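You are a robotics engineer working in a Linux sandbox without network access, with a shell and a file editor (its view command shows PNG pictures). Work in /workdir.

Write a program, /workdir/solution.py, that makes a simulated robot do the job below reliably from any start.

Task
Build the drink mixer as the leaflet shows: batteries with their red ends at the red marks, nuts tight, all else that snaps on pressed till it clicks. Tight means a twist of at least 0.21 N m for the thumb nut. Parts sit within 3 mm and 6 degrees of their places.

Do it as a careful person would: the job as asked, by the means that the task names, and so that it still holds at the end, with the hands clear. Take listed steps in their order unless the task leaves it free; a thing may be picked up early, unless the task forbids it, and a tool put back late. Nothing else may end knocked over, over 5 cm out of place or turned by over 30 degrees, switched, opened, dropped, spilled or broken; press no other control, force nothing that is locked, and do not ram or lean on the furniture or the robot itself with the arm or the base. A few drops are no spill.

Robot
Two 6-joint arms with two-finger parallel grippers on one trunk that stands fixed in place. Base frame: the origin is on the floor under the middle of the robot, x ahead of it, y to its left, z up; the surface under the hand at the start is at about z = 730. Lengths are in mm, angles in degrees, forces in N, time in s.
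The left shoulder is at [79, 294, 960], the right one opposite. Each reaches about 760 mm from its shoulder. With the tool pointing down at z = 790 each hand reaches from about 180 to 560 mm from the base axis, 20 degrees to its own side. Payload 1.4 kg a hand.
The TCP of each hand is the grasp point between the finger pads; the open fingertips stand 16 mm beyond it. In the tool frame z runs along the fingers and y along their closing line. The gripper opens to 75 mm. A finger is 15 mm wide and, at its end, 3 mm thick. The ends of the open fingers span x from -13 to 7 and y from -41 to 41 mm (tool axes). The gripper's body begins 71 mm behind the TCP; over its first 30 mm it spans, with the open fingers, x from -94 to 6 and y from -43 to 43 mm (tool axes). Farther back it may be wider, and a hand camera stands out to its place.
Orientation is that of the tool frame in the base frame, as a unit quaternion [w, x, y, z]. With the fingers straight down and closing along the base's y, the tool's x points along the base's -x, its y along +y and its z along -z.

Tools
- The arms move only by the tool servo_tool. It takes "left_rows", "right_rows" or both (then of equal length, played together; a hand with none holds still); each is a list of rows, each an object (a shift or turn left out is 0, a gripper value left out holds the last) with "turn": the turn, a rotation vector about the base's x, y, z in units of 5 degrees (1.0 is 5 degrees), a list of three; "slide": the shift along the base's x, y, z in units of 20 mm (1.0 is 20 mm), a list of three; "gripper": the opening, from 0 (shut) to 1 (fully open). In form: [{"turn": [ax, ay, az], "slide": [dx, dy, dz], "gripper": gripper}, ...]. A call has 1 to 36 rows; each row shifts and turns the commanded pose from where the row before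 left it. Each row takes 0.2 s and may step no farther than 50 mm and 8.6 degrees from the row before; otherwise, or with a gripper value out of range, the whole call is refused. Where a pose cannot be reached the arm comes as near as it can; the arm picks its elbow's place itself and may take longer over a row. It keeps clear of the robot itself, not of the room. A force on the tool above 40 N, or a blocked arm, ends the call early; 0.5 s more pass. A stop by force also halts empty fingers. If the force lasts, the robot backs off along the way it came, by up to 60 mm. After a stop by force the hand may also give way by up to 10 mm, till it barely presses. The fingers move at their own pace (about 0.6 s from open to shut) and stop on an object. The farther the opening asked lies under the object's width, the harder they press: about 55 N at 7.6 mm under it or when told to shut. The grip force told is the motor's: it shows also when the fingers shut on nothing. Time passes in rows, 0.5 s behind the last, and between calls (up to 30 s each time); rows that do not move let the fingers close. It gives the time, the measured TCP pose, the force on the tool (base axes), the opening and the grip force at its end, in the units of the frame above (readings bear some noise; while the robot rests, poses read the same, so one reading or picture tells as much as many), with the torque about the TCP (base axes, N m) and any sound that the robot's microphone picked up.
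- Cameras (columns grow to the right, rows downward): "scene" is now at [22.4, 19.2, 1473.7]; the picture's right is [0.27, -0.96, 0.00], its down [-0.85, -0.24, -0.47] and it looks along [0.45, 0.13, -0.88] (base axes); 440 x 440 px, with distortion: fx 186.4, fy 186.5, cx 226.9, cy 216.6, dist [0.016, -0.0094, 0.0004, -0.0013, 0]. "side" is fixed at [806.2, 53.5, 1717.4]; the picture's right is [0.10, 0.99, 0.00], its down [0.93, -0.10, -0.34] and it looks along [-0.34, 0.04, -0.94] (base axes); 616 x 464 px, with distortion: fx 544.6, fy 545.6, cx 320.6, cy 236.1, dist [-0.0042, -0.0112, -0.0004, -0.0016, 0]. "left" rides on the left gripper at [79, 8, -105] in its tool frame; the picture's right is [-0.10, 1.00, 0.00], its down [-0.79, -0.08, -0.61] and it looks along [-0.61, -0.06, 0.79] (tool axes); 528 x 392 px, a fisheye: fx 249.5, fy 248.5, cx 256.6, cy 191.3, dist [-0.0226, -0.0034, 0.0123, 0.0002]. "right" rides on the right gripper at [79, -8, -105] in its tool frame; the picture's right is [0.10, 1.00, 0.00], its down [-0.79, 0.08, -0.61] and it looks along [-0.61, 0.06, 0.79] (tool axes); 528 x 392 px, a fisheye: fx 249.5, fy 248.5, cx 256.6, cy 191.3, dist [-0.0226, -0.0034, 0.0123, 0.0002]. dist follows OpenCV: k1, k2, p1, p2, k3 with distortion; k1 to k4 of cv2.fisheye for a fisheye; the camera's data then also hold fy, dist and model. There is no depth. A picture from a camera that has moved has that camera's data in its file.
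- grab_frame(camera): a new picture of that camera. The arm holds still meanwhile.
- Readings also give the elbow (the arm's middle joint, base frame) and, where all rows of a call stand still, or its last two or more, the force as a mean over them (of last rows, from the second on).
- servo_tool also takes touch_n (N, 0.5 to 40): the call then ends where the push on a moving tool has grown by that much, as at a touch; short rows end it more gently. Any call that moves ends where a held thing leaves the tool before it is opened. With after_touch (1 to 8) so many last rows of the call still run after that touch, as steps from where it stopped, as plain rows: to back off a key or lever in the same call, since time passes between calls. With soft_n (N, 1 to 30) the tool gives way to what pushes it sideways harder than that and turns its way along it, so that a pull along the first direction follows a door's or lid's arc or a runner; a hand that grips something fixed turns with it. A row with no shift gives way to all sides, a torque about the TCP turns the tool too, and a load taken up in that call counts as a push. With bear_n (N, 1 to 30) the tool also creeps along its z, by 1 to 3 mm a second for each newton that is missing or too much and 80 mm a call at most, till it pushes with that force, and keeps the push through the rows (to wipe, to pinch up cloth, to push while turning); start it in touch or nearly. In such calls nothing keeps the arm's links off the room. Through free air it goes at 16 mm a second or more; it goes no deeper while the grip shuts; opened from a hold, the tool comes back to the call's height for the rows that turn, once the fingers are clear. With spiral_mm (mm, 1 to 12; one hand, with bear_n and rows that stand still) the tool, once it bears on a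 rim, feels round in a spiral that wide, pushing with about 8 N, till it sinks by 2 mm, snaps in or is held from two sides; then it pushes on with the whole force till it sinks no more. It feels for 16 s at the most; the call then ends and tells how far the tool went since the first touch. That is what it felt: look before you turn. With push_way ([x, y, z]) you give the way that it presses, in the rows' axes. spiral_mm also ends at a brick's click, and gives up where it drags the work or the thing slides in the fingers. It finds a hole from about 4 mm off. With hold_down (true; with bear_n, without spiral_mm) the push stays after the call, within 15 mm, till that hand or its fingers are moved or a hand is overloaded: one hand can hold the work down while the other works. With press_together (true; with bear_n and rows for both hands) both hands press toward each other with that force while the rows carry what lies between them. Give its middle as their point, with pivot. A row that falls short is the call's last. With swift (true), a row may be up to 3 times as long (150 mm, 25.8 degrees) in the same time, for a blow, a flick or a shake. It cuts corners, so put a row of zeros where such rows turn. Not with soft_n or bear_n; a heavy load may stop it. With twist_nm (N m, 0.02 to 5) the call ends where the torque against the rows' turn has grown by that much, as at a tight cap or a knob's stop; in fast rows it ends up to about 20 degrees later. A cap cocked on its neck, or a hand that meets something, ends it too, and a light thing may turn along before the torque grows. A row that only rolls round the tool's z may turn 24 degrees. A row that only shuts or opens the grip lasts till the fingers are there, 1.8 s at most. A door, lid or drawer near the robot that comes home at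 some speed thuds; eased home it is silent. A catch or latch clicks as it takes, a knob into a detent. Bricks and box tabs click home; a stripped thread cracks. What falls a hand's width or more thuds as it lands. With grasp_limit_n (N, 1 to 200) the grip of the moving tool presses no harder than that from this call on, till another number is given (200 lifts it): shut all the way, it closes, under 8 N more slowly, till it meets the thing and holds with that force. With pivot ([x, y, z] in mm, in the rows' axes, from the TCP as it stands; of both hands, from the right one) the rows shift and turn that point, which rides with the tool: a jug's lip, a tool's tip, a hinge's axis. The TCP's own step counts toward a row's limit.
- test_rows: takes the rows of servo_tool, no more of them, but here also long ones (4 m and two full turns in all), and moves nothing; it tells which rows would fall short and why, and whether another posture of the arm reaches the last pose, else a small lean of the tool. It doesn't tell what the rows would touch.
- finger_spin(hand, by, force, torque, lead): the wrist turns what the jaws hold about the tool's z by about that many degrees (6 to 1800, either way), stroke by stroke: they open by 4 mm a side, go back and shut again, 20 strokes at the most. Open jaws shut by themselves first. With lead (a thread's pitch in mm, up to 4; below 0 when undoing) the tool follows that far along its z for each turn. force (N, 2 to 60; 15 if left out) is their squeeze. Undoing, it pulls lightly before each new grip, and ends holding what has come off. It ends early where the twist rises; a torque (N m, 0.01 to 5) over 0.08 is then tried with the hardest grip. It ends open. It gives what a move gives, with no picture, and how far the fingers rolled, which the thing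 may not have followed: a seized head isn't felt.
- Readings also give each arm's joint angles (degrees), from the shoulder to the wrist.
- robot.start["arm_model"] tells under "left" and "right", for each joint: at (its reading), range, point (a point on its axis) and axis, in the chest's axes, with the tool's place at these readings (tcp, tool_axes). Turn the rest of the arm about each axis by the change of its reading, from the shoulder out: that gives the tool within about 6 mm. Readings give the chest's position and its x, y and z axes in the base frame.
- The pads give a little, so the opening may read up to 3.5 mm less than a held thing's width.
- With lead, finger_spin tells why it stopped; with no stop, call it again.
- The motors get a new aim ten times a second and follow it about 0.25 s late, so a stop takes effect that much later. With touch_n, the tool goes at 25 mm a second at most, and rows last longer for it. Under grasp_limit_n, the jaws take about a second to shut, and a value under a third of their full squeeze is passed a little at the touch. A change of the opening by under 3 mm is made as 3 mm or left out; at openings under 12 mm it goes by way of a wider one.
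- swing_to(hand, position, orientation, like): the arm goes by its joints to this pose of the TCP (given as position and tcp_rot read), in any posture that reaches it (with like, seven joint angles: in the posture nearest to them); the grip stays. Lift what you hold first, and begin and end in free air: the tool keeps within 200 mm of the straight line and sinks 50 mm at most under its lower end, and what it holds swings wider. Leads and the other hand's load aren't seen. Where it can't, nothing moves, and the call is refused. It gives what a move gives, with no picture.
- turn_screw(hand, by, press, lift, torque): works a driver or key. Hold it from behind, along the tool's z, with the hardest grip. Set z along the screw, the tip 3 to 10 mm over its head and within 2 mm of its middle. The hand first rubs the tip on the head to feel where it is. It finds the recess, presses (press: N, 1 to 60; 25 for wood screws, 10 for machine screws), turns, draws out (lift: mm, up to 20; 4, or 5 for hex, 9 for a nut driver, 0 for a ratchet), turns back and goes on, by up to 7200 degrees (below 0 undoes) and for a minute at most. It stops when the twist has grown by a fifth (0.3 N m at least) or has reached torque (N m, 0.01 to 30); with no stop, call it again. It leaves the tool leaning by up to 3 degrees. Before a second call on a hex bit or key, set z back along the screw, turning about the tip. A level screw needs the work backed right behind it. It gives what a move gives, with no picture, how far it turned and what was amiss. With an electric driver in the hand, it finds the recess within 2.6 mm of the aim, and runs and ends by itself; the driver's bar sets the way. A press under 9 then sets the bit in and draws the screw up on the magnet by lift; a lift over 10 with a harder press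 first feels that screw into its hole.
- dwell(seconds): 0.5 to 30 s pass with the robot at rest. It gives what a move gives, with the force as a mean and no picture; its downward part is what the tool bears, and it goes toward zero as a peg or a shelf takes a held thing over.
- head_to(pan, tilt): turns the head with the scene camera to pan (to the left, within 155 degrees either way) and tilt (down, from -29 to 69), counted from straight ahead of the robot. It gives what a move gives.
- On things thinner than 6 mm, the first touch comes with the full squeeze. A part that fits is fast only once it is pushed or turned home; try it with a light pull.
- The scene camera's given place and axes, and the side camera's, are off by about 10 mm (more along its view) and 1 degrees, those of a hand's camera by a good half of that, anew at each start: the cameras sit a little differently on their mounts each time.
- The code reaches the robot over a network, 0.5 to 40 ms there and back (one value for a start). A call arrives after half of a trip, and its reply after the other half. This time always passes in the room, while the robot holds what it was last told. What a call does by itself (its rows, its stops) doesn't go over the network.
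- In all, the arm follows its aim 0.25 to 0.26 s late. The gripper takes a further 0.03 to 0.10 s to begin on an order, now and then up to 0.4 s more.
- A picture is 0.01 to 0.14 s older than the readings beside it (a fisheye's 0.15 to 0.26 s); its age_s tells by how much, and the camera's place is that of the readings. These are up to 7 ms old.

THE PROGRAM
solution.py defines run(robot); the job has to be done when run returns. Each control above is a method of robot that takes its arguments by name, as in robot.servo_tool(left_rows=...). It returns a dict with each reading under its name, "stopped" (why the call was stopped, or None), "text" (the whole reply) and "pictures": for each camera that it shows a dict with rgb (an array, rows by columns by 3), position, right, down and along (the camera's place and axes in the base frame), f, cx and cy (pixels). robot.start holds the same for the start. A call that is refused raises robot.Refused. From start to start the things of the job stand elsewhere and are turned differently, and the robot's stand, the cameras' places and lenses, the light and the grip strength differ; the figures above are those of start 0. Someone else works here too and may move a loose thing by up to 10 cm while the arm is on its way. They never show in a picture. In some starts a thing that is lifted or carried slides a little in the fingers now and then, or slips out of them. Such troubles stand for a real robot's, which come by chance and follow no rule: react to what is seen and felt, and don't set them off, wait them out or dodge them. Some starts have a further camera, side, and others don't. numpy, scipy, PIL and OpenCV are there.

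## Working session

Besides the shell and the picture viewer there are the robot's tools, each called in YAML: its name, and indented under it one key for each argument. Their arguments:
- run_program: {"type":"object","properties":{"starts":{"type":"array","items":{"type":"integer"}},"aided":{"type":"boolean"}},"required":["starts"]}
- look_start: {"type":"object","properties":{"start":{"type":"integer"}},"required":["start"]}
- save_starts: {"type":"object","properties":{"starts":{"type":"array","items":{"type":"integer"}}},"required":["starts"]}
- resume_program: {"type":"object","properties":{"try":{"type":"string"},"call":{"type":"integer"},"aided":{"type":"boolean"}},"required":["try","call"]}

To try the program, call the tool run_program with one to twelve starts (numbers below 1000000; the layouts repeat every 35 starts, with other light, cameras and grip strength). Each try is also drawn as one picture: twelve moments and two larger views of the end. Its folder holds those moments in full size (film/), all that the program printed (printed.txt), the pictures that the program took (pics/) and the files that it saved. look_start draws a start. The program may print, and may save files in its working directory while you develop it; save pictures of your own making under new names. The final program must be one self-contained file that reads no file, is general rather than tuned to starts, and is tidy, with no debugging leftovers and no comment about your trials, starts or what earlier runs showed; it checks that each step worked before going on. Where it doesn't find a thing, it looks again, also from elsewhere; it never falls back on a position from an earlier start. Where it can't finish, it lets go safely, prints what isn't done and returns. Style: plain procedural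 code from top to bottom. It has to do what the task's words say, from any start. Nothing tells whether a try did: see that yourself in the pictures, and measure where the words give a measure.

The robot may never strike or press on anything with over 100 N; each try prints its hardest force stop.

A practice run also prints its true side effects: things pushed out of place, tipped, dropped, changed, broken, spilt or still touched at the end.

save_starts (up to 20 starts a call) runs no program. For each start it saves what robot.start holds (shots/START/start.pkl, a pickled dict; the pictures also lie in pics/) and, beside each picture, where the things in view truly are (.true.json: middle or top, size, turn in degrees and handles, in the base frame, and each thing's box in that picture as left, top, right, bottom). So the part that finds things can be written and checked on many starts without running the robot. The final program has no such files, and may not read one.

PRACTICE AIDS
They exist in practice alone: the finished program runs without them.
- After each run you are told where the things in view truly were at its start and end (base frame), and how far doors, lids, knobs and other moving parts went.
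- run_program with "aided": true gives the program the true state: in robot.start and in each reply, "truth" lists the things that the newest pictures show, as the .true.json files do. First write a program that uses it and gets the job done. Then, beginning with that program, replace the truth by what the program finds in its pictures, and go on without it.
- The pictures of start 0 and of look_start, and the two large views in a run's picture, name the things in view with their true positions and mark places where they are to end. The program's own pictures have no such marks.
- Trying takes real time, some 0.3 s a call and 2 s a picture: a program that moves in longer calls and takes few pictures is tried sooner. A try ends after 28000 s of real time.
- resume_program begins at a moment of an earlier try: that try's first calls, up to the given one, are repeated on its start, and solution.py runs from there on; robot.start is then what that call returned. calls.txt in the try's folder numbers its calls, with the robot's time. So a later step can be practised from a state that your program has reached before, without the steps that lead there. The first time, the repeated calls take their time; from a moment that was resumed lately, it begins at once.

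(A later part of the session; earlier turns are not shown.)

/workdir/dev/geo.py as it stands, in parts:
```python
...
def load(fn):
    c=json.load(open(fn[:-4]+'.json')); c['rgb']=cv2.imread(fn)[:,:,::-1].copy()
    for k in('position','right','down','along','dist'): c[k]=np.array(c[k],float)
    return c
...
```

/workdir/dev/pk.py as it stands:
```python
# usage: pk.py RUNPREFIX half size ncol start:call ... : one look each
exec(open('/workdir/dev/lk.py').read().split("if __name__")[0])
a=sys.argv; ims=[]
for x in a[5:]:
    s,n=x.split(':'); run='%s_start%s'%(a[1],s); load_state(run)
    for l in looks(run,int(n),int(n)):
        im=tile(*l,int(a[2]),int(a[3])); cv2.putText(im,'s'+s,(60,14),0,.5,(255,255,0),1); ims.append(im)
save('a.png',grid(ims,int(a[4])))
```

```bash
cd /workdir; python3 dev/pk.py 035 70 400 3 74:236 74:831 74:1295 74:1300 74:1308 85:1 ; cat dev/sv.py | head -40; cat dev/lib.py | head -40
```

```text
# usage: sv.py run kind first last [half] : crops of the shots around the TCP
import sys
exec(open('/workdir/dev/lib.py').read())
src=open('/workdir/dev/m1.py').read().split('\n',2)[2]; exec(src)
def sheet(run,sel=None,half=45,size=330,n=4,out='a.png',dots=True):
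    S=pickle.load(open('/workdir/runs/%s/shots.pkl'%run,'rb')); ims=[]
    for i,(tag,v,things) in enumerate(S):
        if sel is not None and i not in sel: continue
        v=dict(v); state.wood={v['hand']:np.ones(3,np.float32)}; develop(v,v['hands'])
        P=v.get('aim',apply(v['tool'],[0,0,18])); im,pr=crop(v,P,half,size/2/half,.65); im=cv2.resize(im,(size,size))
        if dots:
          for t in things:
            if norm(t['T'][:3,3]-P)<260:
                pts,_=shown_edges(SHAPES[t['kind']],t['T'],v,[(SHAPES[o['kind']],o['T']) for o in things if o is not t and norm(o['T'][:3,3]-P)<260]+v['hands'])
                if len(pts): draw(im,pr,pts)
        cv2.putText(im,'%d %s'%(i,tag),(3,14),0,.5,(255,255,0),1); ims.append(im)
    save(out,grid(ims,n)); print(len(S),[s[0] for s in S])
if __name__=='__main__':
    a=sys.argv; sheet(a[1],eval(a[2]) if len(a)>2 else None,*map(int,a[3:]))
import os; os.environ['OMP_NUM_THREADS']='1'; os.environ['OPENBLAS_NUM_THREADS']='1'
import glob, pickle, time, json, sys
for _f in sorted(glob.glob('/workdir/src/*.py')): exec(compile(open(_f).read(),_f,'exec'))
np.set_printoptions(precision=2,suppress=True,linewidth=170)
def save(fn,rgb): cv2.imwrite('/workdir/v/'+fn,np.ascontiguousarray(np.clip(rgb,0,255).astype(np.uint8)[:,:,::-1]))
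def grid(ims,n):
    ims=list(ims)
    while len(ims)%n: ims.append(np.zeros_like(ims[0]))
    return np.vstack([np.hstack(ims[i:i+n]) for i in range(0,len(ims),n)])
def q2R(q): return Rotation.from_quat([q[1],q[2],q[3],q[0]]).as_matrix()
def cam_pose(c):
    U,_,V=np.linalg.svd(np.array([c['right'],c['down'],c['along']]).T); return pose(c['position'],U@V)
def raw_views(fn):
    L=pickle.load(open(fn,'rb')); out=[]; last=None
    for n,k,r in L:
        if 'left_position' in r: last=r
        if n=='grab_frame' and k['camera'] in SIDE:
            h=k['camera']; c=r['pictures'][h]
            out.append(dict(hand=h,rgb=c['rgb'],focal=np.array([c['f'],c['fy']]),centre=np.array([c['cx'],c['cy']]),dist=c['dist'],T=cam_pose(c),tcp=pose(last[h+'_position'],q2R(last[h+'_tcp_rot'])),width=last[h+'_gripper_width'],last=last))
    for h in SIDE:
        vs=[v for v in out if v['hand']==h]
        if not vs: continue
        M=[inv(v['tcp'])@v['T'] for v in vs]; m=M[0]@step_pose(np.mean([np.r_[(inv(M[0])@x)[:3,3],rotvec(inv(M[0])@x)] for x in M],0))
        for v in vs: v['mount']=m; v['read']=v['T']@inv(m)
    return out
```

View /workdir/v/a.png

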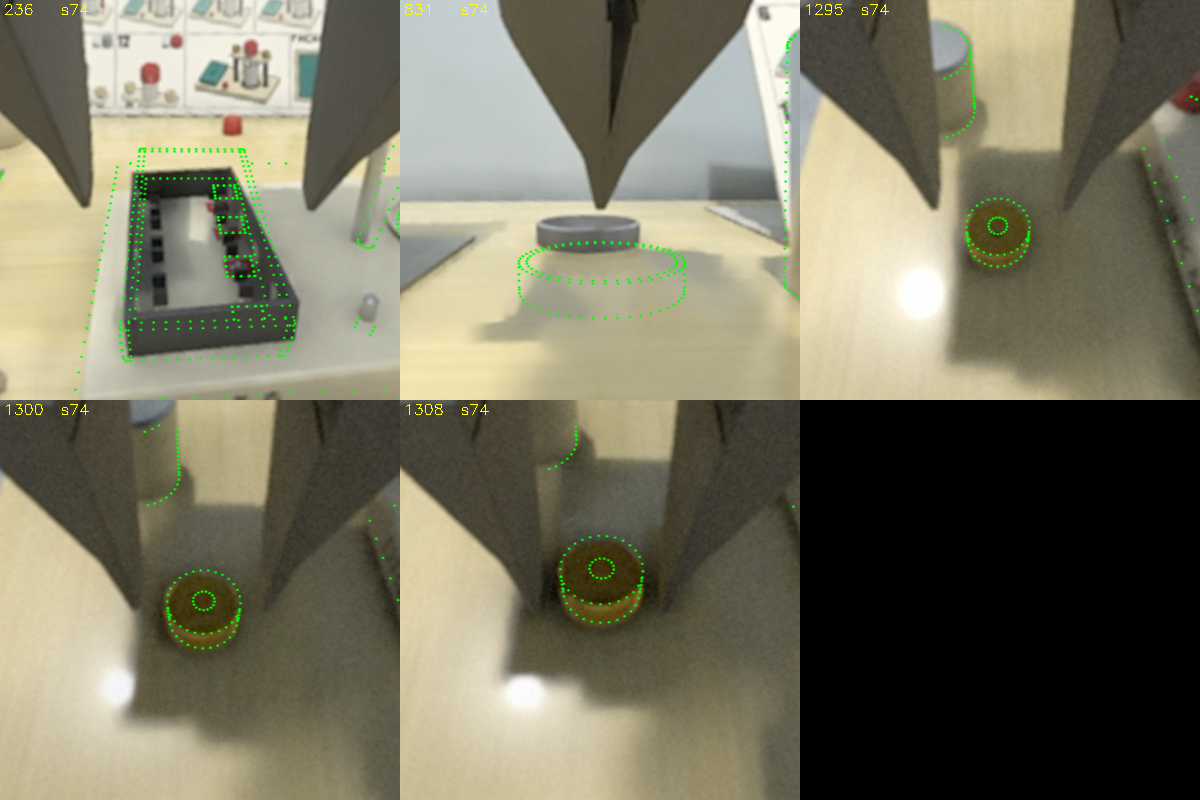

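```bash
cd /workdir; grep -n -A12 "RAKE" runs/035_start83/trace.txt | grep -v "found [a-z]* *[0-9]" | cut -c1-150 | head -60; grep "found battery" runs/035_start83/trace.txt; grep -h -A4 RAKE runs/035_start8[028]/trace.txt runs/035_start7*/trace.txt | grep -v found | cut -c1-130
```

```text
128:418 RAKE battery [778.  264.6] left tilt 52 [-22.3  27.   -0. ] ease 41
129-422   fit battery [-2.9  0.8 -0.7] [-0.1 -0.   1.9] m 0.43 c 0.99
130-434   raked [-18.5  16.4  -0.2] [-0.6 -0.8 -1.3] [1.3, -1.4, -0.1]
131-438   fit battery [3.8 2.6 0.1] [0.  0.  0.4] m 0.19 c 0.12
132-438 TROUBLE the battery is not where it was @ fit_next move_away rake refit
--
148:493 RAKE battery [778.4 264.9] left tilt 52 [-22.4  26.9   0. ] ease 41
149-498   fit battery [-2.4  0.3 -0.7] [-0.1 -0.  -0.4] m 0.49 c 1.02
150-507   raked [-26.    8.3 -12.1] [-0.6  1.2 -2.4] [5.1, -2.2, 2.3]
151-511   fit battery [ 5.3 -4.3 -0.1] [ 0.1  0.1 -1.6] m 0.08 c 0.00
152-511 TROUBLE the battery is not where it was @ fit_next move_away rake refit
--
168:564 RAKE battery [790.8 273.9] left tilt 52 [-21.1  27.9   0. ] ease 35
169-569   fit battery [-1.5  1.3 -0.2] [ 0.1  0.1 -0.1] m 0.53 c 0.91
170-578   raked [-22.1  11.  -10.3] [-0.3  0.3 -1.5] [4.2, -2.0, 1.8]
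171-582   fit battery [ 8.1 -2.   0.4] [ 0.2  0.2 -3.5] m 0.18 c -0.03
172-582 TROUBLE the battery is not where it was @ fit_next move_away rake refit
173-603    ! left hand out of reach, approached as far as the arm can: row 8 (row 8: joint 4 at its end (1 is at the shoulder); short by 7.0 mm and 3.
54 found battery 0.67@373,200,736 0.67@416,13,736 0.63@497,354,737 0.63@778,264,735 0.21@347,562,737
493 found battery 0.63@778,264,735 0.17@418,361,738
564 found battery 0.64@790,273,735 0.16@420,360,739
634 found battery 0.67@795,277,735 0.16@420,360,738
686 found battery 0.63@796,277,734 0.17@418,362,738
738 found battery 0.56@794,277,735 0.11@399,326,738
790 found battery 0.64@794,276,736 0.17@420,361,738
843 found battery 0.68@795,276,735 0.08@363,533,737
363 RAKE battery [658.7 310.1] left tilt 35 [-17.4  30.4   0. ] ease 41
370   fit battery [-0.1  1.   0.1] [-0.3 -0.1 -0.9] m 0.58 c 0.79
378   raked [-7.1 13.3 -0.1] [-2.5 -2.3 -1.7] [3.3, -2.5, 1.5]
383   fit battery [-1.4 -6.9 -0.1] [ 0.1  0.  -0.6] m 0.15 c -0.12
383 TROUBLE the battery is not where it was @ fit_next move_away rake refit
--
430 RAKE battery [642.5 303.5] left tilt 35 [-17.7  30.2  -0. ] ease 41
434   fit battery [3.3 0.3 0.5] [-0.5 -0.3 -0.3] m 0.63 c 1.08
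444   raked [-8.7 15.5  0.1] [-2.1 -2.  -1.5] [3.1, -1.1, 1.4]
448   fit battery [ 3.6 -8.4  0.4] [ 0.   0.  -0.5] m 0.15 c -0.10
448 TROUBLE the battery is not where it was @ fit_next move_away rake refit
--
495 RAKE battery [623.7 296.3] left tilt 45 [-16.9  30.7   0. ] ease 39
499   fit battery [-0.5 -0.3  0.1] [-0.3 -0.2 -1.9] m 0.60 c 0.55
510   raked [-10.6  18.4  -1.3] [-1.8 -1.3 -1.7] [2.3, -2.2, 0.9]
514   fit battery [ 4.1  5.6 -0.1] [-0.3 -0.2  4.6] m 0.19 c 0.00
514 TROUBLE the battery is not where it was @ fit_next move_away rake refit
--
814 RAKE dish [767.2 329.1] left tilt 52 [-89.9  -3.7   0. ] ease 37
818   fit dish [-0.5  1.2 -0.7] [-0.  0. -0.] m 0.39 c 0.51
827   raked [-91.8  -5.2  -4.8] [0.2 0.2 0.1] [4.7, 0.1, -0.9]
831   fit dish [ 2.9 -7.6 -0.7] [-0.  0. -0.] m 0.06 c -0.12
831 TROUBLE the dish is not where it was @ fit_next move_away rake refit
--
885 RAKE dish [765.6 329.1] left tilt 52 [-89.9  -3.7   0. ] ease 38
890   fit dish [-0.6  1.5 -0.8] [-0. -0. -0.] m 0.39 c 0.46
897   raked [-83.9  -3.8   7.4] [ 0.  -1.5 -0.1] [2.4, 0.6, 0.9]
900   fit dish [13.4 -1.1  0.9] [ 0.  -0.1  0. ] m 0.39 c 0.36
900 CK 1337s cpu 197s
--
251 RAKE battery [426.4  36.8] left tilt 14 [30.4 17.3  0. ] ease 47
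259   fit battery [-1.   0.1 -0.3] [-0.1  0.2  0.7] m 0.50 c 1.09
270   raked [ 18.9  24.2 -12.5] [1.8 2.4 0. ] [-1.3, 0.6, 1.0]
274   fit battery [2.6 6.2 0. ] [-0.   0.1 -0.1] m 0.26 c 0.23
274 CK 498s cpu 65s
```

```bash
cd /workdir; grep -A16 "JOB beaker" runs/035_start85/trace.txt | cut -c1-150 | head -50; grep -h "SITS" runs/035_start*/trace.txt | awk '{k=$3; gsub(/[\[\]]/," "); print k, sqrt($4*$4+$5*$5+$6*$6), $11,$12,$14}' | sort -k1,1 -k2,2nr | awk '{n[$1]++; if(n[$1]<=3) print}' | column -c 160
```

```text
506 JOB beaker [543.3 380.7] [50.  0.] ('left', 7) tilt 28 75 345 merit 43
510   fit beaker [ 0.1 -0.1 -2. ] [-0.1 -0.1  0.4] m 0.61 c 0.84
514   fit beaker [-0.  -0.3  0.4] [-0.3 -0.   0.7] m 0.49 c 0.83
517   fit beaker [-0.5 -0.9  0.4] [-0.2  0.2  0.1] m 0.44 c 0.90
519   shut beaker [-0.2  0.1 -1.2] [-0.   0.   0.1] w 57.6
520   in hand [ 1.  -0.8  0.3] [-0.5  0.2  0. ] m 0.50
522   in hand [ 1.2 -0.6  0.2] [-0.2 -0.8  0. ] m 0.53 0.45 0.17 0.18
526   in hand [-0.   0.2 -0.2] [ 0.2  0.1 -0. ] m 0.58 0.57 0.20 0.21
526   base [ 1.6 -1.2 -0.5] [ 0.1 -0.2  0.4] m 0.51
533   in hand [-0.1 -0.   0. ] [-0.1  0.1  0. ] m 0.66 0.68 0.15 0.16
533   base [0.3 0.5 0.5] [ 0.4 -0.1  0. ] m 0.49
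542   touch (0, 0) -7.3 [1.  0.5 2.7] [ 0.1  0.  -0.2] F[ 0.1 -0.7  1. ]
544   down 2.4 [1.3 0.2 2.4] [ 0.1 -0.2  0.3] F[-2.3  1.2  1.3]
548   base [-0.7 -1.3 -1.2] [-0.5  0.1 -0. ] m 0.53
548   SITS beaker [ 5.  -0.9  1.5] [-0.  -0.9 -0. ] m 0.67 0.64 c 0.95
548 CK 784s cpu 85s
548 JOB beaker [453.4  17.7] [50.  0.] ('left', 5) tilt 10 15 0 merit 57
552   fit beaker [1.3 3.9 3.5] [-0.3 -0.4  1.4] m 0.60 c 0.34
556   fit beaker [0.4 0.1 0.2] [-0.2 -0.2  0.8] m 0.63 c 0.50
561   fit beaker [ 0.1 -0.3 -0.4] [-0.1 -0.1  0.1] m 0.61 c 0.62
562   shut beaker [ 0.  -0.7  0. ] [ 0.2 -0.   0.2] w 57.6
563   in hand [-2.  -0.5 -0. ] [-0.2  0.4 -0. ] m 0.62
564    ! stopped in row 6 (left hand): the held thing left the tool; the commanded pose is now the measured one
564 TROUBLE the beaker is not in the fingers @ fit_next pick check_hold
587    ! left hand out of reach, approached as far as the arm can: row 8 (row 8: joint 4 at its end (1 is at the shoulder); short by 6.0 mm and 3.0 de
618 found base 0.32@454,72,729 0.12@369,75,729
618 found tray 0.53@429,269,729 0.30@557,498,729
618 found cover
618 found bridge 0.58@241,57,729 0.13@223,491,730
618 found beaker 0.17@597,552,730 0.06@472,-252,729
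618 found sleeve 0.48@472,-245,737 0.44@422,-245,737 0.08@170,602,739
618 found cap 0.49@585,-156,729 0.27@382,-347,724
618 found motor 0.50@308,-91,731 0.20@259,482,729bash: column: command not found
```

```bash
cd /workdir; cat src/20_shapes* | sed -n 60,141p; cat dev/dry4.py
```

```text
        first, last = np.sort((np.array([[piece["low"] - grown], [piece["high"] + grown]]) - p[:, 2]) / way[:, 2], 0).clip(0, 1)
        slope = (piece["top"] - piece["radius"]) / (piece["high"] - piece["low"])
        radius, rate = piece["radius"] + grown + slope * (p[:, 2] - piece["low"]), slope * way[:, 2]
        nearest = (radius * rate - (p[:, :2] * way[:, :2]).sum(1)) / np.maximum((way[:, :2] ** 2).sum(1) - rate ** 2, 1e-6)
        shares = np.array([first, last, nearest.clip(first, last)])
        off = norm(p[:, :2] + shares[..., None] * way[:, :2])
        hidden |= (first < last) & (off < radius + rate * shares).any(0) & (off.max(0) > piece["bore"] - grown)
    return hidden


def finger_tips(hand, width):
    """The ends of both fingers as a hand's camera sees them; one is thicker, mirrored between the hands."""
    tips = []
    for side, front, thick in ((SIDE[hand], 4, 6.2), (-SIDE[hand], 7, 4.2)):
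        tips.append(hull([(x, side * (width / 2 + outer * (thick - 0.18 * z)), z) for z, back in ((15.5, -6.5), (-10, -26.5))
                          for outer in (0, 1) for x in (back, front if outer else 6)]))
    return tips


def finger(side, width):
    sections = ((16, -7, 3.3), (0, -19, 5.5), (-22, -38, 11), (-58, -86, 25.5), (-71, -92, 25.5))
    return [hull([(x, side * (width / 2 + y), z) for z, back, thick in pair for x in (back, 7) for y in (0, thick)])
            for pair in zip(sections, sections[1:])]


PALM = [block((-94, 8), (-44, 44), (-101, -60)), drum(-200, -101, 31, at=(-44, 0))]
CAMERA = [hull(apply(pose([84, 0, -113], rot([0, -38, 0])), block((-13, 13), (-21, 21), (-14, 14))["corners"])),
          block((-15, 80), (-14, 14), (-125, -111))]
WRIST_MOTOR = [drum(30, 89, 33)]


def gripper(width):
    return finger(1, width) + finger(-1, width) + PALM


SLOTS = (42, 14, -14, -42)
PLATE = [block((-129.8, 129.8), (-71.6, 71.6), (3, 24))]
WALLS = [block(xs, ys, (24, 42)) for xs, ys in (((-115, -112.3), (-58, 58)), ((-59.7, -57), (-58, 58)),
                                                ((-115, -57), (-58, -55.3)), ((-115, -57), (55.3, 58)))]
MARKS = [block((-74, -62), (y - 6, y + 6), (24, 24.2)) for y in SLOTS]
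POSTS = [drum(24, 170, 3.8, at=(x, 0)) for x in (-4, 104)]
TRAY_RIBS = [block((x - 1.5, x + 1.5), (-21, 21), (4, 8)) for x in (-57, -39, -25, -7, 7, 25, 39, 57)]
SHAPES = {
    "base": PLATE + WALLS + MARKS + POSTS + [drum(24, 32.7, 2.9, at=(-26, -50)), drum(24, 28, 34.5, bore=32.7, at=(50, 0))],
    "tray": [block((-63, 63), (-30, 30), (0, 4.5))],
    "peg": [drum(0, 75, 4)],
    "battery": [drum(-24.8, 12.3, 6.85), drum(12.3, 22.9, 6.85), drum(22.9, 25, 2.6)],
    "knob": [drum(0, 11, 10.4), drum(11, 16.6, 10.4, 8.6)],
    "cover": [block((-32.2, 32.2), (-61, 61), (0, 6.8)), block((-5.6, 5.6), (-21.2, 21.2), (6.8, 19.3))],
    "dish": [drum(0.8, 11.5, 30.3, bore=27.5)],
    "beaker": [drum(1, 89.8, 26.3, 28.3), drum(89.7, 89.8, 28.3)],
    "sleeve": [drum(0.5, 113, 8.7, bore=4.3)],
    "bridge": [block((-67.7, 67.7), (-21.8, 21.8), (0, 12.3)), drum(12.2, 12.3, 12.5),
               drum(12.2, 12.3, 4.6, at=(-54, 0)), drum(12.2, 12.3, 4.6, at=(54, 0))],
    "ring": [drum(0.3, 8.3, 10.7, bore=4.4)],
    "nut": [drum(0.8, 13.5, 13.6, bore=4)],
    "whisk": [drum(1, 6.5, 10.5), drum(6.5, 90.7, 2), drum(90.7, 100.2, 11.4), drum(100.2, 110.6, 14.9)],
    "motor": [drum(0, 40.2, 19.8)],
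    "cap": [drum(0, 28, 24.2), drum(28, 36.2, 24.2, 21)],
}


def surface(shape, spacing):
    """Points all over a shape's skin."""
    points = []
    for piece in shape:
        if "planes" in piece:
            for a, b, c in piece["corners"][ConvexHull(piece["corners"]).simplices]:
                count = math.ceil(max(norm(b - a), norm(c - a), norm(c - b)) / spacing)
                i, j = np.triu_indices(count + 1)
                points.append(a + (np.outer(i, b - a) + np.outer(count - j, c - a)) / count)
            continue
        outline = np.array([(0, piece["low"]), (piece["radius"], piece["low"]), (piece["top"], piece["high"]), (0, piece["high"])])
        for start, end in zip(outline, outline[1:]):
            for radius, z in np.linspace(start, end, math.ceil(norm(end - start) / spacing) + 1):
                points.append(circle(radius, z, math.ceil(6.3 * radius / spacing) + 1) + piece["at"])
    points = np.vstack(points)
    return points[np.unique(np.round(points / (0.7 * spacing)), axis=0, return_index=True)[1]]


SKINS = {kind: surface(shape + TRAY_RIBS * (kind == "tray"), 1.5) for kind, shape in SHAPES.items()}
MIDDLES = {kind: UP * (12 if kind == "base" else (skin[:, 2].min() + skin[:, 2].max()) / 2) for kind, skin in SKINS.items()}
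exec(open('/workdir/dev/sc.py').read().split("if __name__=='__main__':\n    for s")[0])
def checkpoint_now(): pass
L=[]
def trace(*a): L.append(a); VERB and print(*a)
VERB=os.environ.get('V')
def put(h,T): state.read[h]=as_read(h,T)
def go(h,goal):
    held=state.held if h==state.hand else None
    load=held and apply(inv(held['G']),LOADS[held['kind']])
    if route(h,goal,room(held),state.width[h],load) is None: trace('NOWAY',held and held['kind'])
    put(h,goal)
def use(h):
    o=OTHER[h]
    if norm(gap(tool(o),mirrored(o,*PARK))[0])>30: go(o,mirrored(o,*PARK))
    state.hand=h
def pick(h,t,n,turn):
    use(h); g=HOLDS[t['kind']][n]; t['T']=t['T']@yawed(turn); state.width[h]=min(75,g['width']+14)
    go(h,raised(t['T']@g['G'],PICK_LIFT.get(t['kind'],45))); t.update(G=g['G'],grip=g); state.held=t; state.width[h]=g['width']
    if t['kind']=='sleeve' and abs(t['T'][2,3]-TABLE-8)<4: state.things.append({'kind':'peg','T':pose([*t['T'][:2,3],TABLE])})
def set_down(h,T): go(h,raised(T@state.held['G'],35)); state.held['T']=T; state.held=None
def rake(h,t,T,pull): use(h); state.width[h]=0; go(h,raised(T,30)); t['T']=shifted(t['T'],pull); put(h,raised(shifted(T,pull),30))
def drag_base(h,n):
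    b=the_base(); pick(h,b,n,0); state.held=None; b['T']=b['goal']; put(h,raised(b['T']@b['G'],45))
def mount(h,t,seat,turn):
    go(h,over(seat@yawed(turn),LEAFLET[t['kind']].entry+HOVER)); t.update(seat=seat,T=the_base()['T']@seat); state.held=None
def tighten(nut):
    h,g,a,b=widest_stroke(nut); use(h); state.width[h]=37; go(h,raised(nut['T']@yawed(a)@g['G'],20)); nut['tight']=True
    if a-b<120: trace('STROKE',a-b)
def dry(s):
    load_survey(s); L.clear(); t0=time.time()
    if os.path.exists('/tmp/stock%d.pkl'%s): state.things,state.clutter,state.bare=pickle.load(open('/tmp/stock%d.pkl'%s,'rb'))
    for st in [(place_base,)]+[(fit_nuts,) if k=='nut' else (fit_next,k) for k in LEAFLET]:
        try:
            for i in range(16):
                if st[0](*st[1:]): break
            else: L.append(('LOOP',st[1:]))
        except Trouble as e: L.append(('TROUBLE',str(e)))
    o=[]
    for a in L:
        if a[0]=='BASE': o.append('B%d>%s'%(a[1][0],a[-1] and '%d,%d,%d'%(*a[-1][0],a[-1][1])))
        elif a[0]=='MOVE': o.append('m:'+a[1][:4]+(a[-1][-3:] if int(a[-1][-2:])<20 else ''))
        elif a[0]=='RAKE': o.append('R:'+a[1][:4])
        elif a[0]=='JOB': int(a[-1][-2:])<27 and o.append('j:'+a[1][:4]+a[-1][-3:])
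        else: o.append(str(a))
    print(s,'%ds'%(time.time()-t0),*o,flush=True)
if __name__=='__main__':
    for s in map(int,sys.argv[1:]): dry(s)
```

```bash
cd /workdir; cat runs/035_start85/printed.txt | tail -12 | cut -c1-600; grep -h "SITS" runs/035_start*/trace.txt | tr -d '[]' | awk '{printf "%s %.1f (%s %s %s) m %s c %s\n", $3, sqrt($4*$4+$5*$5+$6*$6), $4,$5,$6,$11,$14}' | sort -k1,1 -k2,2nr | awk '{n[$1]++; if(n[$1]<=3) printf "%s; ", $0; if(n[$1]==3) print ""}'; python3 dev/pk.py 035 70 400 3 85:548 85:552 85:563
```

```text
Trouble: the beaker is not in the fingers
Trouble: no beaker is to be seen
Trouble: no beaker is to be seen
Trouble: no beaker is to be seen
Trouble: no beaker is to be seen
Trouble: no beaker is to be seen
Trouble: no beaker is to be seen
Trouble: no beaker is to be seen
stopped for a look
battery 2.9 (2.8 0.4 0.4) m 0.44 c 0.59; battery 1.6 (1.5 0.3 0.4) m 0.50 c 0.43; battery 1.5 (1.4 0.2 0.4) m 0.41 c 0.49; 
beaker 6.3 (6.2 -1.2 0.4) m 0.41 c 0.86; beaker 5.5 (5. -1.7 1.4) m 0.51 c 0.82; beaker 5.3 (5. -0.9 1.5) m 0.67 c 0.95; 
bridge 1.3 (1.3 0.2 -0.2) m 0.64 c 0.83; bridge 1.0 (-0.5 -0.4 0.8) m 0.79 c 0.65; bridge 0.9 (-0. -0.3 0.8) m 0.61 c 0.87; 
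cap 1.5 (-0. -0. 1.5) m 0.48 c 0.69; cap 1.3 (0.3 0.4 1.2) m 0.44 c 0.81; cap 1.2 (-0.4 0.9 0.6) m 0.43 c 0.73; 
cover 1.5 (-0.6 -0.9 1.) m 0.57 c 0.98; cover 1.4 (-0.5 -1. 0.9) m 0.59 c 0.98; cover 1.2 (-0.2 0.3 1.1) m 0.49 c 0.97; 
dish 2.1 (1.5 0.9 1.1) m 0.39 c 0.09; dish 1.9 (1. 1.4 0.8) m 0.40 c 0.15; dish 1.8 (1.2 0.7 1.1) m 0.46 c 0.21; 
knob 0.5 (0.5 0.1 -0.1) m 0.37 c 0.97; knob 0.4 (0. -0.3 -0.2) m 0.35 c 0.97; knob 0.4 (0.2 -0.3 -0.) m 0.41 c 0.97; 
motor 1.0 (-0.4 0.6 0.7) m 0.66 c 0.79; motor 1.0 (-0.7 0.6 0.4) m 0.52 c 0.50; motor 0.6 (-0.1 0. 0.6) m 0.58 c 0.48; 
nut 1.4 (0.8 -1.2 0.) m 0.63 c 0.97; nut 1.1 (0.7 -0.9 -0.1) m 0.48 c 0.95; nut 1.1 (0.7 0.6 0.6) m 0.50 c 0.85; 
ring 1.4 (0.9 1.1 0.) m 0.55 c 0.87; ring 1.3 (1.1 0.6 0.2) m 0.65 c 0.85; ring 1.2 (1. -0.6 -0.) m 0.65 c 0.94; 
sleeve 1.9 (-1.2 1.5 0.2) m 0.51 c -0.21; sleeve 1.1 (0.2 0.9 0.6) m 0.71 c -0.24; sleeve 1.0 (0.2 0.5 0.8) m 0.67 c -0.24; 
whisk 1.1 (-1. 0.3 0.3) m 0.42 c 0.10; whisk 0.9 (0. 0.9 0.2) m 0.32 c -0.20; whisk 0.8 (-0.6 0.5 0.2) m 0.41 c 0.36; 
```

View /workdir/v/a.png

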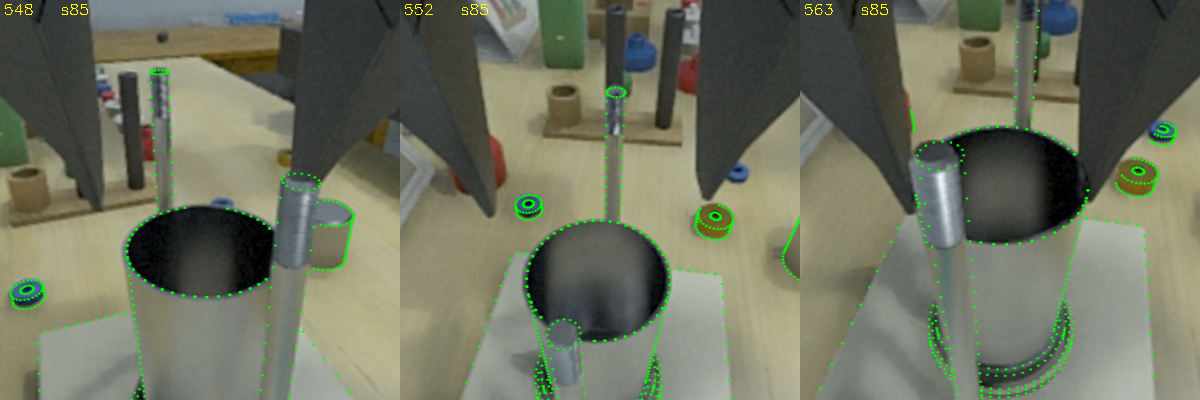

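```bash
cd /workdir; ls runs/035_start85/film runs/035_start85/pics | head -30; grep -H -A0 "SITS beaker\|SITS dish" runs/035_start*/trace.txt | cut -c10-110
```

```text
runs/035_start85/film:
00_0s.png
01_35s.png
02_105s.png
03_147s.png
04_226s.png
05_315s.png
06_499s.png
07_689s.png
08_861s.png
09_1050s.png
10_1299s.png
11_1480s.png

runs/035_start85/pics:
000_left.json
000_left.png
000_right.json
000_right.png
000_scene.json
000_scene.png
000_side.json
000_side.png
007_left.json
007_left.png
009_left.json
009_left.png
012_left.json
012_left.png
014_left.json
start74/trace.txt:965   SITS dish [0.7 1.1 1. ] [ 0.3 -0.1  0. ] m 0.44 0.41 c 0.02

start74/trace.txt:1021   SITS beaker [-0.3 -3.3  0.3] [ 0.8  0.9 -0. ] m 0.19 0.24 c -0.01

start78/trace.txt:626   SITS dish [0.1 1.5 0.7] [ 0.2  0.1 -0. ] m 0.42 0.40 c 0.21

start78/trace.txt:672   SITS beaker [ 1.5 -0.5  1.4] [ 0.1 -0.1  0. ] m 0.56 0.55 c 0.73

start79/trace.txt:1009   SITS dish [1.5 0.9 1.1] [ 0.5 -0.5 -0. ] m 0.39 0.32 c 0.09

start80/trace.txt:598   SITS dish [0.6 1.2 1.1] [ 0.4 -0.  -0. ] m 0.39 0.37 c 0.18

start80/trace.txt:651   SITS beaker [ 5.  -1.7  1.4] [-0.2 -2.   0.1] m 0.51 0.54 c 0.82

start80/trace.txt:744   SITS beaker [-3.6 -0.1  2.1] [ 0.4 -0.2 -0. ] m 0.63 0.62 c 0.83

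start80/trace.txt:793   SITS beaker [-3.1  0.4  1.1] [-0.  -0.3 -0. ] m 0.63 0.62 c 0.61

start81/trace.txt:562   SITS dish [-0.4  1.   1. ] [ 0.3 -0.3  0. ] m 0.43 0.38 c 0.16

start81/trace.txt:611   SITS beaker [ 6.2 -1.2  0.4] [-0.5 -1.5  0.1] m 0.41 0.56 c 0.86

start81/trace.txt:657   SITS beaker [ 3.1 -0.6  0.5] [ 1.2 -1.4  0.1] m 0.54 0.63 c 0.71

start82/trace.txt:842   SITS dish [-0.6  0.2  0.9] [ 0.5 -0.5 -0. ] m 0.42 0.36 c 0.05

start82/trace.txt:892   SITS beaker [-2.9  1.5  1.5] [-0.   0.1 -0. ] m 0.55 0.64 c 0.48

start82/trace.txt:940   SITS beaker [-2.6 -0.1  1.8] [-0.   0.2 -0. ] m 0.72 0.71 c 0.79

start85/trace.txt:506   SITS dish [1.2 0.7 1.1] [ 0.2 -0.3  0. ] m 0.46 0.37 c 0.21

start85/trace.txt:548   SITS beaker [ 5.  -0.9  1.5] [-0.  -0.9 -0. ] m 0.67 0.64 c 0.95

start88/trace.txt:548   SITS dish [1.  1.4 0.8] [ 0.6 -0.2 -0. ] m 0.40 0.36 c 0.15

start88/trace.txt:622   SITS beaker [0.4 0.4 1.6] [ 0.2 -0.8  0. ] m 0.54 0.54 c 0.73
```

```bash
cd /workdir; python3 - <<'E'
import json,glob
f=sorted(glob.glob('shots/0/pics/*side*.true.json'))[0]
d=json.load(open(f)); d=d['things'] if isinstance(d,dict) else d
for t in d: print({k:v for k,v in t.items() if k not in('box','handles')})
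E
grep -h " down " runs/035_start*/trace.txt | wc -l; awk '/JOB/{k=$3} / down /{s[k]+=$3; n[k]++} /SITS/{gsub(/[\[\]]/," "); z[$3]+=$6; m[$3]++} END{for(k in n) printf "%s down %.1f sits z %.1f; ",k,s[k]/n[k], z[k]/m[k]}' runs/035_start*/trace.txt
```

```text
{'name': 'mixer base', 'centre': [625.0, 100.0, 815.0], 'size': [260.0, 144.0, 170.0], 'yaw': 92.0, 'tilt': 0, 'foot_top_z': [730.0, 900.0]}
{'name': 'drip dish', 'centre': [648.0, 399.0, 736.0], 'size': [61.0, 61.0, 13.0], 'yaw': 178.0, 'tilt': 0, 'foot_top_z': [730.0, 743.0]}
{'name': 'steel beaker', 'centre': [649.0, 299.0, 775.0], 'size': [59.0, 58.0, 90.0], 'yaw': -89.0, 'tilt': 0, 'foot_top_z': [730.0, 820.0]}
{'name': 'motor bridge', 'centre': [746.0, -124.0, 736.0], 'size': [136.0, 44.0, 12.0], 'yaw': 83.0, 'tilt': 0, 'foot_top_z': [730.0, 742.0]}
{'name': 'post sleeve', 'centre': [525.0, -197.0, 795.0], 'size': [18.0, 17.0, 114.0], 'yaw': -90.0, 'tilt': 0, 'foot_top_z': [738.0, 852.0]}
{'name': 'buffer ring', 'centre': [423.0, 442.0, 734.0], 'size': [22.0, 21.0, 9.0], 'yaw': 5.0, 'tilt': 0, 'foot_top_z': [730.0, 739.0]}
{'name': 'post sleeve', 'centre': [575.0, -197.0, 795.0], 'size': [18.0, 17.0, 114.0], 'yaw': -90.0, 'tilt': 0, 'foot_top_z': [738.0, 852.0]}
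{'name': 'buffer ring', 'centre': [518.0, 232.0, 734.0], 'size': [22.0, 21.0, 9.0], 'yaw': -134.0, 'tilt': 0, 'foot_top_z': [730.0, 739.0]}
{'name': 'whisk', 'centre': [494.0, 23.0, 786.0], 'size': [30.0, 30.0, 112.0], 'yaw': 77.0, 'tilt': 0, 'foot_top_z': [730.0, 842.0]}
{'name': 'mixer battery', 'centre': [332.0, 343.0, 737.0], 'size': [50.0, 14.0, 14.0], 'yaw': 65.0, 'tilt': 0, 'foot_top_z': [730.0, 744.0]}
{'name': 'mixer battery', 'centre': [537.0, 368.0, 737.0], 'size': [50.0, 14.0, 14.0], 'yaw': -14.0, 'tilt': 157, 'foot_top_z': [728.0, 746.0]}
{'name': 'mixer battery', 'centre': [433.0, 182.0, 737.0], 'size': [50.0, 14.0, 14.0], 'yaw': 76.0, 'tilt': 0, 'foot_top_z': [730.0, 744.0]}
{'name': 'mixer battery', 'centre': [405.0, 291.0, 737.0], 'size': [50.0, 14.0, 14.0], 'yaw': 164.0, 'tilt': 0, 'foot_top_z': [730.0, 744.0]}
{'name': 'thumb nut', 'centre': [365.0, -61.0, 737.0], 'size': [28.0, 27.0, 14.0], 'yaw': 114.0, 'tilt': 0, 'foot_top_z': [730.0, 744.0]}
{'name': 'thumb nut', 'centre': [393.0, -122.0, 737.0], 'size': [28.0, 27.0, 14.0], 'yaw': 105.0, 'tilt': 0, 'foot_top_z': [730.0, 744.0]}
{'name': 'battery cover', 'centre': [530.0, 413.0, 740.0], 'size': [65.0, 123.0, 21.0], 'yaw': -90.0, 'tilt': 0, 'foot_top_z': [730.0, 751.0]}
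132
battery down 4.8 sits z 0.2; cap down 5.9 sits z 0.7; dish down 1.1 sits z 1.0; nut down 0.1 sits z 0.2; motor down 2.5 sits z 0.5; ring down 0.5 sits z 0.1; beaker down 3.5 sits z 1.2; bridge down 0.6 sits z 0.4; knob down -0.3 sits z -0.1; whisk down -1.2 sits z 0.2; cover down 1.9 sits z 0.8; sleeve down 17.9 sits z 0.3; 
```

```bash
cd /workdir; awk '/JOB/{k=$3} k=="sleeve" && / down |pushed/{print FILENAME,$0}' runs/035_start*/trace.txt | cut -c10-130; cat dev/ed.py; cat src/10_geometry.py | grep -A3 "^def " | grep "^def\|\"\"\"" | cut -c1-150
```

```text
start74/trace.txt 1072   down 8.0 [-1.   1.3  8.1] [0.2 0.1 0. ] F[ 0.3 -0.3  0.9]
start74/trace.txt 1073   pushed [-0.9 -0.6 -0.4] [-0.3  0.  -0.2] F[4.  1.8 5.5]
start74/trace.txt 1129   down 3.0 [-1.6  0.2  3.1] [0.  0.1 0.2] F[0.3 1.4 5. ]
start78/trace.txt 729   down 1.9 [ 0.2 -0.3  1.9] [ 0.1  0.1 -0.1] F[-0.1  0.1  4.5]
start78/trace.txt 787   down 38.6 [ 0.4  0.1 38.6] [ 0.6 -0.1  0. ] F[ 1.5 -0.6  3. ]
start78/trace.txt 788   pushed [ 0.1 -3.8 21.3] [-0.9  0.  -0.4] F[ 4.3 -1.2  2.2]
start80/trace.txt 943   down 2.6 [ 3.7 -1.5  2.7] [ 0.2  0.2 -0.3] F[ 1.6 -0.1  4.8]
start80/trace.txt 1001   down -0.4 [-0.7  1.4 -0.3] [ 0.1  0.3 -0.3] F[2.  0.3 4.2]
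start81/trace.txt 713   down 1.0 [ 0.4 -0.3  1. ] [-0.1 -0.1 -0.1] F[-0.6  0.8  4.2]
start81/trace.txt 770   down 0.1 [ 1.1 -2.2  0.1] [ 0.1  0.2 -0.2] F[-1.  -1.6  6.1]
start82/trace.txt 977   down 73.9 [ 0.4  0.2 73.9] [0.2 0.1 0.3] F[0.5 0.5 2.6]
start82/trace.txt 978   pushed [-1.2 -3.5 58.6] [-0.9  0.3  0.5] F[3.2 2.1 1.7]
start82/trace.txt 1044   down 3.0 [ 0.9 -0.6  3. ] [ 0.1  0.1 -0. ] F[-5.8 -3.3  5.3]
start88/trace.txt 661   down 82.3 [-0.9  2.2 82.3] [0.6 0.4 0.3] F[ 1.2 -0.3  3.8]
start88/trace.txt 662   pushed [-1.2 -0.  65.1] [-0.2  0.3  0.2] F[3.4 1.7 2.1]
start88/trace.txt 742   down 0.8 [-0.   0.8  0.9] [ 0.2  0.2 -0.1] F[-0.6 -0.5  5. ]
def edit(p,*pairs):
    p='/workdir/'+p; s=open(p).read()
    for a,b in pairs:
        assert s.count(a)==1,(p,a,s.count(a))
        s=s.replace(a,b)
    open(p,'w').write(s)
def redo(p,name,text):
    """replace top-level def name"""
    import re
    p='/workdir/'+p; s=open(p).read(); m=re.search(r'^def %s\(.*?(?=^\S|\Z)'%name,s,re.S|re.M); assert m,name
    s=s[:m.start()]+(text.strip('\n')+'\n\n\n' if text else '')+s[m.end():]; open(p,'w').write(s.rstrip('\n')+'\n')
def norm(v):
def unit(v):
def wrap(angle, period=360):
def rot(vector):
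    """The rotation matrix of a rotation vector in degrees."""
def rotvec(R):
def pose(place=(0, 0, 0), R=np.eye(3)):
def step_pose(six):
def yawed(yaw, place=(0, 0, 0)):
def yaw_of(T):
def tilt_of(T):
def inv(T):
def apply(T, points):
def shifted(T, by):
def raised(T, by):
def gap(A, B):
    """The shift and the turn, in base axes, that lead from pose A to pose B."""
def between(A, B, share):
def pointing(heading, tilt, roll=0):
    """Tool axes: fingers down, tilted up toward the heading, then rolled about themselves."""
def bearing(hand, place):
    """The heading from a hand's shoulder to a place."""
def reach(hand, place):
def forward(hand, q):
    """The tool's pose at these joint angles, and each joint's place and axis."""
def inverse(hand, T):
    """The joint angles for a tool pose; beyond its reach the arm comes out straight."""
def joint_room(q):
def project(view, points):
    """The pixels at which a hand camera sees these points."""
def lens_rays(view, pixels):
    """The directions, in the camera's axes, in which these pixels look."""
def sample(image, pixels):
```

```bash
cd /workdir; ls runs | sed 's/_start/ /' | awk '{a[$1]=a[$1]" "$2} END{for(k in a) print k":"a[k]}' | sort | tr '\n' ';'; echo; for f in $(grep -l "left the tool" runs/*/trace.txt); do awk -v f=$f '/JOB|MOVE/{k=$2" "$3} /left the tool/{print f,k,$0}' $f | cut -c6-110; done; echo; awk '/JOB|MOVE/{k=$3} /in hand/{l=$0; gsub(/[\[\]]/," "); if (($6<-2.5||$6>2.5)) print FILENAME,k,l}' runs/0{29,35}*/trace.txt | cut -c6-130
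```

```text
002: 1;003: 1;005: 2;006: 2;007: 2;008: 0 13 2 28;009: 2;010: 2;011: 2;012: 2;013: 2;014: 2;015: 2;016: 2;017: 2;018: 2;019: 2;020: 2;021: 2;022: 2;023: 2;024: 2;025: 13 2;026: 0 1 10 11 2 3 4 5 6 7 8 9;027: 12 13 14 15 16 17 18 19 20 21 22 23;028: 24 25 26 27 28 29 30 31 32 33 34;029: 38 39 43 44 45 46 47 48 50 53;030: 53;031: 53;032: 39;033: 39;034: 39;035: 73 74 78 79 80 81 82 83 85 88;
029_start38/trace.txt JOB dish 559    ! stopped in row 13 (left hand): the held thing left the tool; the 
029_start50/trace.txt MOVE battery 340    ! stopped in row 34 (left hand): the held thing left the tool; 
035_start73/trace.txt MOVE battery 354    ! stopped in row 4 (left hand): the held thing left the tool; t
035_start85/trace.txt JOB beaker 564    ! stopped in row 6 (left hand): the held thing left the tool; the

029_start38/trace.txt beaker 762   in hand [6.2 0.1 2.8] [ 0.1 -4.2  0. ] m 0.59 0.31 0.07 0.08
029_start50/trace.txt battery 534   in hand [0.4 0.4 3.9] [-0.   2.3  0. ] m 0.63 0.23 0.23 0.23
035_start78/trace.txt cap 1639   in hand [0.7 0.1 2.7] [-0.2 -1.5 -0. ] m 0.24 0.15 0.15 0.18
035_start81/trace.txt bridge 802   in hand [ 0.9 -0.8 -3.8] [-0.2 -4.3  1.1] m 0.69 0.69 0.41 0.37
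035_start85/trace.txt knob 378   in hand [ -0.5   0.3 -12.4] [ 0.1  1.3 -0. ] m 0.22 0.24 0.24 0.31
```

```bash
cd /workdir; ls /tmp/stock*.pkl | wc -l; cat dev/cm.py | head -20; cat dev/sc.py | head -30; cat dev/stock.py; cat dev/all.sh; cat v/o2.txt | cut -c1-170
```

```text
35
exec(open('/workdir/dev/sc.py').read().split("if __name__=='__main__':\n    for s")[0])
COL.update(knob=(255,0,0),cap=(200,0,0),motor=(90,90,160),tray=(170,170,220),peg=(0,0,0))
def map_im(label=''):
    h=np.clip((state.clutter-TABLE),0,300); im=np.full((520,800,3),255,np.uint8)
    for lim,c in((1,(255,230,170)),(10,(255,190,90)),(25,(240,130,60)),(50,(190,70,120)),(110,(100,40,130)),(200,(50,20,70))): im[h>=lim]=c
    for t in state.things:
        cs,_=cv2.findContours(footprint(t,0).astype(np.uint8),cv2.RETR_EXTERNAL,cv2.CHAIN_APPROX_NONE); cv2.drawContours(im,cs,-1,COL[t['kind']],-1 if t['kind'] not in('tray',) else 1)
    im=np.ascontiguousarray(im[::-1,::-1][60:440,110:690]); im[:,-1]=0; im[-1]=0; cv2.putText(im,str(label),(5,370),0,.7,(0,200,0),2); return im
if __name__=='__main__':
    ims=[]
    for s in map(int,sys.argv[1:]):
        load_survey(s)
        if os.path.exists('/tmp/stock%d.pkl'%s): state.things,state.clutter,state.bare=pickle.load(open('/tmp/stock%d.pkl'%s,'rb'))
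        ims.append(map_im(s))
    save('a.png',grid(ims,2))
exec(open('/workdir/dev/lay.py').read().split("if __name__=='__main__':\n    ims")[0])
def srun(s): return '%03d_start%d'%(26+s//12,s)
def load_survey(s): vars(state).update(pickle.load(open('/workdir/runs/%s/ck/0054.pkl'%srun(s),'rb')))
def survey_views(s):
    return [develop(v,v['hands']) for v in pickle.load(open('/workdir/runs/%s/ck/views0054.pkl'%srun(s),'rb'))]
def report(s):
    L=layout(s); mid=lambda t:apply(t['T'],MIDDLES[t['kind']])
    pairs=[];miss=[]
    for t in L:
        c=[(norm(mid(o)[:2]-mid(t)[:2]),o) for o in state.things if o['kind']==t['kind']]
        if c and min(c,key=lambda x:x[0])[0]<25: pairs.append((t,min(c,key=lambda x:x[0])[1]))
        else: miss.append((t['kind'],mid(t).round()[:2].tolist()))
    false=[(o['kind'],mid(o).round()[:2].tolist(),round(o['score'],2)) for o in state.things if o['kind'] in COL and not any(o is p[1] for p in pairs)]
    ex={k:[(*mid(o)[:2].astype(int).tolist(),round(float(o['score']),2)) for o in state.things if o['kind']==k] for k in('knob','motor','cap','tray')}
    low=[(o['kind'],round(float(o['score']),2)) for t,o in pairs if o['score']<.42]
    print(s,'e%.0f'%max(norm(mid(t)[:2]-mid(o)[:2]) for t,o in pairs),*(['MISS',miss] if miss else []),*(['FALSE',false] if false else []),low or '',*[k[0]+':'+(' '.join(map(str,v[0])) if v else 'NONE') for k,v in ex.items()])
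if __name__=='__main__':
    for s in range(35): load_survey(s); report(s)
exec(open('/workdir/dev/sc.py').read().split("if __name__=='__main__':\n    for s")[0])
def report(s):
    L=layout(s); mid=lambda t:apply(t['T'],MIDDLES[t['kind']])
    A=L[[t['kind'] for t in L].index('base')]['T']@inv(the_base()['T']); miss=[];used=[];e=0
    for t in L:
        c=[(norm(apply(A,mid(o))[:2]-mid(t)[:2]),o) for o in state.things if o['kind']==t['kind']]
        if c and min(c,key=lambda x:x[0])[0]<20: d,o=min(c,key=lambda x:x[0]); used.append(o); e=max(e,d)
        else: miss.append((t['kind'],mid(t).round()[:2].tolist()))
    false=[(o['kind'],apply(A,mid(o)).round()[:2].tolist(),round(float(o['score']),2)) for o in state.things if o['kind'] in COL and not any(o is p for p in used)]
    none=[k for k in('knob','motor','cap','tray') if not any(o['kind']==k for o in state.things)]
    low=[(o['kind'],round(float(o['score']),2)) for o in state.things if o['score']<.4]
    print(s,'e%.0f'%e,*(['MISS',miss,none] if miss or none else []),*(['FALSE',false] if false else []),low or '',flush=True)
trace=print if os.environ.get('V') else lambda *a:0
for s in map(int,sys.argv[1:]):
    load_survey(s); state.things=[]; take_stock(survey_views(s)); report(s); pickle.dump((state.things,state.clutter,state.bare),open('/tmp/stock%d.pkl'%s,'wb'))
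#!/bin/bash
# all.sh script starts... : runs a dev script over starts on both cores
s=$1; shift; printf '%s\n' "$@" | xargs -P2 -n1 python3 /workdir/dev/$s.py 2>&1 | sort -n
0 392s B610>450,3,118 m:moto m:whis m:batt m:batt m:batt m:batt m:batt m:batt ('TROUBLE', 'the battery cannot be brought to its place') m:cove R:brid R:brid ('TROUBLE', '
1 259s B516>476,-34,-79 m:batt m:batt m:batt m:batt ('NOWAY', 'beaker') m:moto
2 214s B494>False m:batt m:batt m:batt
3 135s B507>447,-69,94 m:batt m:batt 14 m:cove m:whis
4 197s B580>440,-41,-89 m:moto m:ring m:batt m:brid m:batt m:knob R:dish R:cap m:cap
5 340s B587>447,-41,-95 m:batt m:ring m:batt m:brid m:beak m:nut 17 m:moto m:cap
6 421s B538>398,-124,-93 m:batt m:ring m:batt m:ring m:batt m:beak R:batt m:batt m:moto
7 396s B489>429,26,64 m:brid m:batt m:knob m:nut 15
8 403s B503>False m:batt m:batt m:beak m:batt 19
9 237s B479>False m:batt R:batt m:batt
10 199s B549>469,47,-92 m:knob m:batt m:batt
11 215s B509>449,24,-86 m:nut m:batt m:batt
12 207s B496>456,-18,-91 m:batt R:batt m:batte 9
13 218s B579>459,16,-91 m:cove m:batt m:whis m:batt m:beak R:batt R:batt ('TROUBLE', 'the battery cannot be reached') m:brid R:ring m:moto
14 95s B537>477,-85,-68 m:ring m:cap m:beak m:batt m:brid
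15 77s B455>False m:batt m:batt m:batt
16 127s B603>423,-118,-86 m:batt m:ring m:brid m:batt m:knob m:beak R:dish m:dish m:moto
17 81s B511>471,-70,-73 m:ring m:batt
18 79s B484>444,33,-88 m:batt m:batt
19 76s B532>472,98,67 m:ring m:batt ('TROUBLE', 'the bridge cannot be reached') m:cap
20 76s B522>462,62,-104 m:brid m:batt m:batt m:batt 15 m:ring
21 60s B493>False ('TROUBLE', 'the nut cannot be reached') m:cap
22 82s B475>335,110,177 m:batt m:batt m:batt m:batte 9 m:batt m:batt m:batt ('TROUBLE', 'the battery cannot be brought to its place')
23 60s B545>485,151,-105 m:batt m:batt m:batt m:knob
24 51s B504>424,-79,-95 m:batt m:batt m:batt m:cap
25 63s B507>447,56,-98 m:batt m:batt m:batt
26 54s B529>449,-89,-77 m:batt m:batt m:moto
27 51s B535>False m:batt m:batt m:batt m:brid ('STROKE', 105) m:moto ('TROUBLE', 'the cap cannot be reached')
28 58s B540>460,13,-91 m:batt m:batt m:knob ('TROUBLE', 'the whisk cannot be reached')
29 59s B540>440,89,-86 m:brid m:knob m:beak m:batt m:batt m:cap
30 52s B498>458,-74,-79 m:batt m:batt m:batt m:batt m:cap
31 65s B534>454,78,-102 m:batt m:knob m:ring m:batt m:ring
32 48s B505>465,-64,-88 m:batt m:beak
33 58s B522>462,49,-116 m:brid m:batt m:cove
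34 52s B484>444,-76,-78 m:batt m:batt m:batt m:cap
```

```bash
cd /workdir; python3 dev/cm.py 0 19 21 22 27 28
```

```text
(no output)
```

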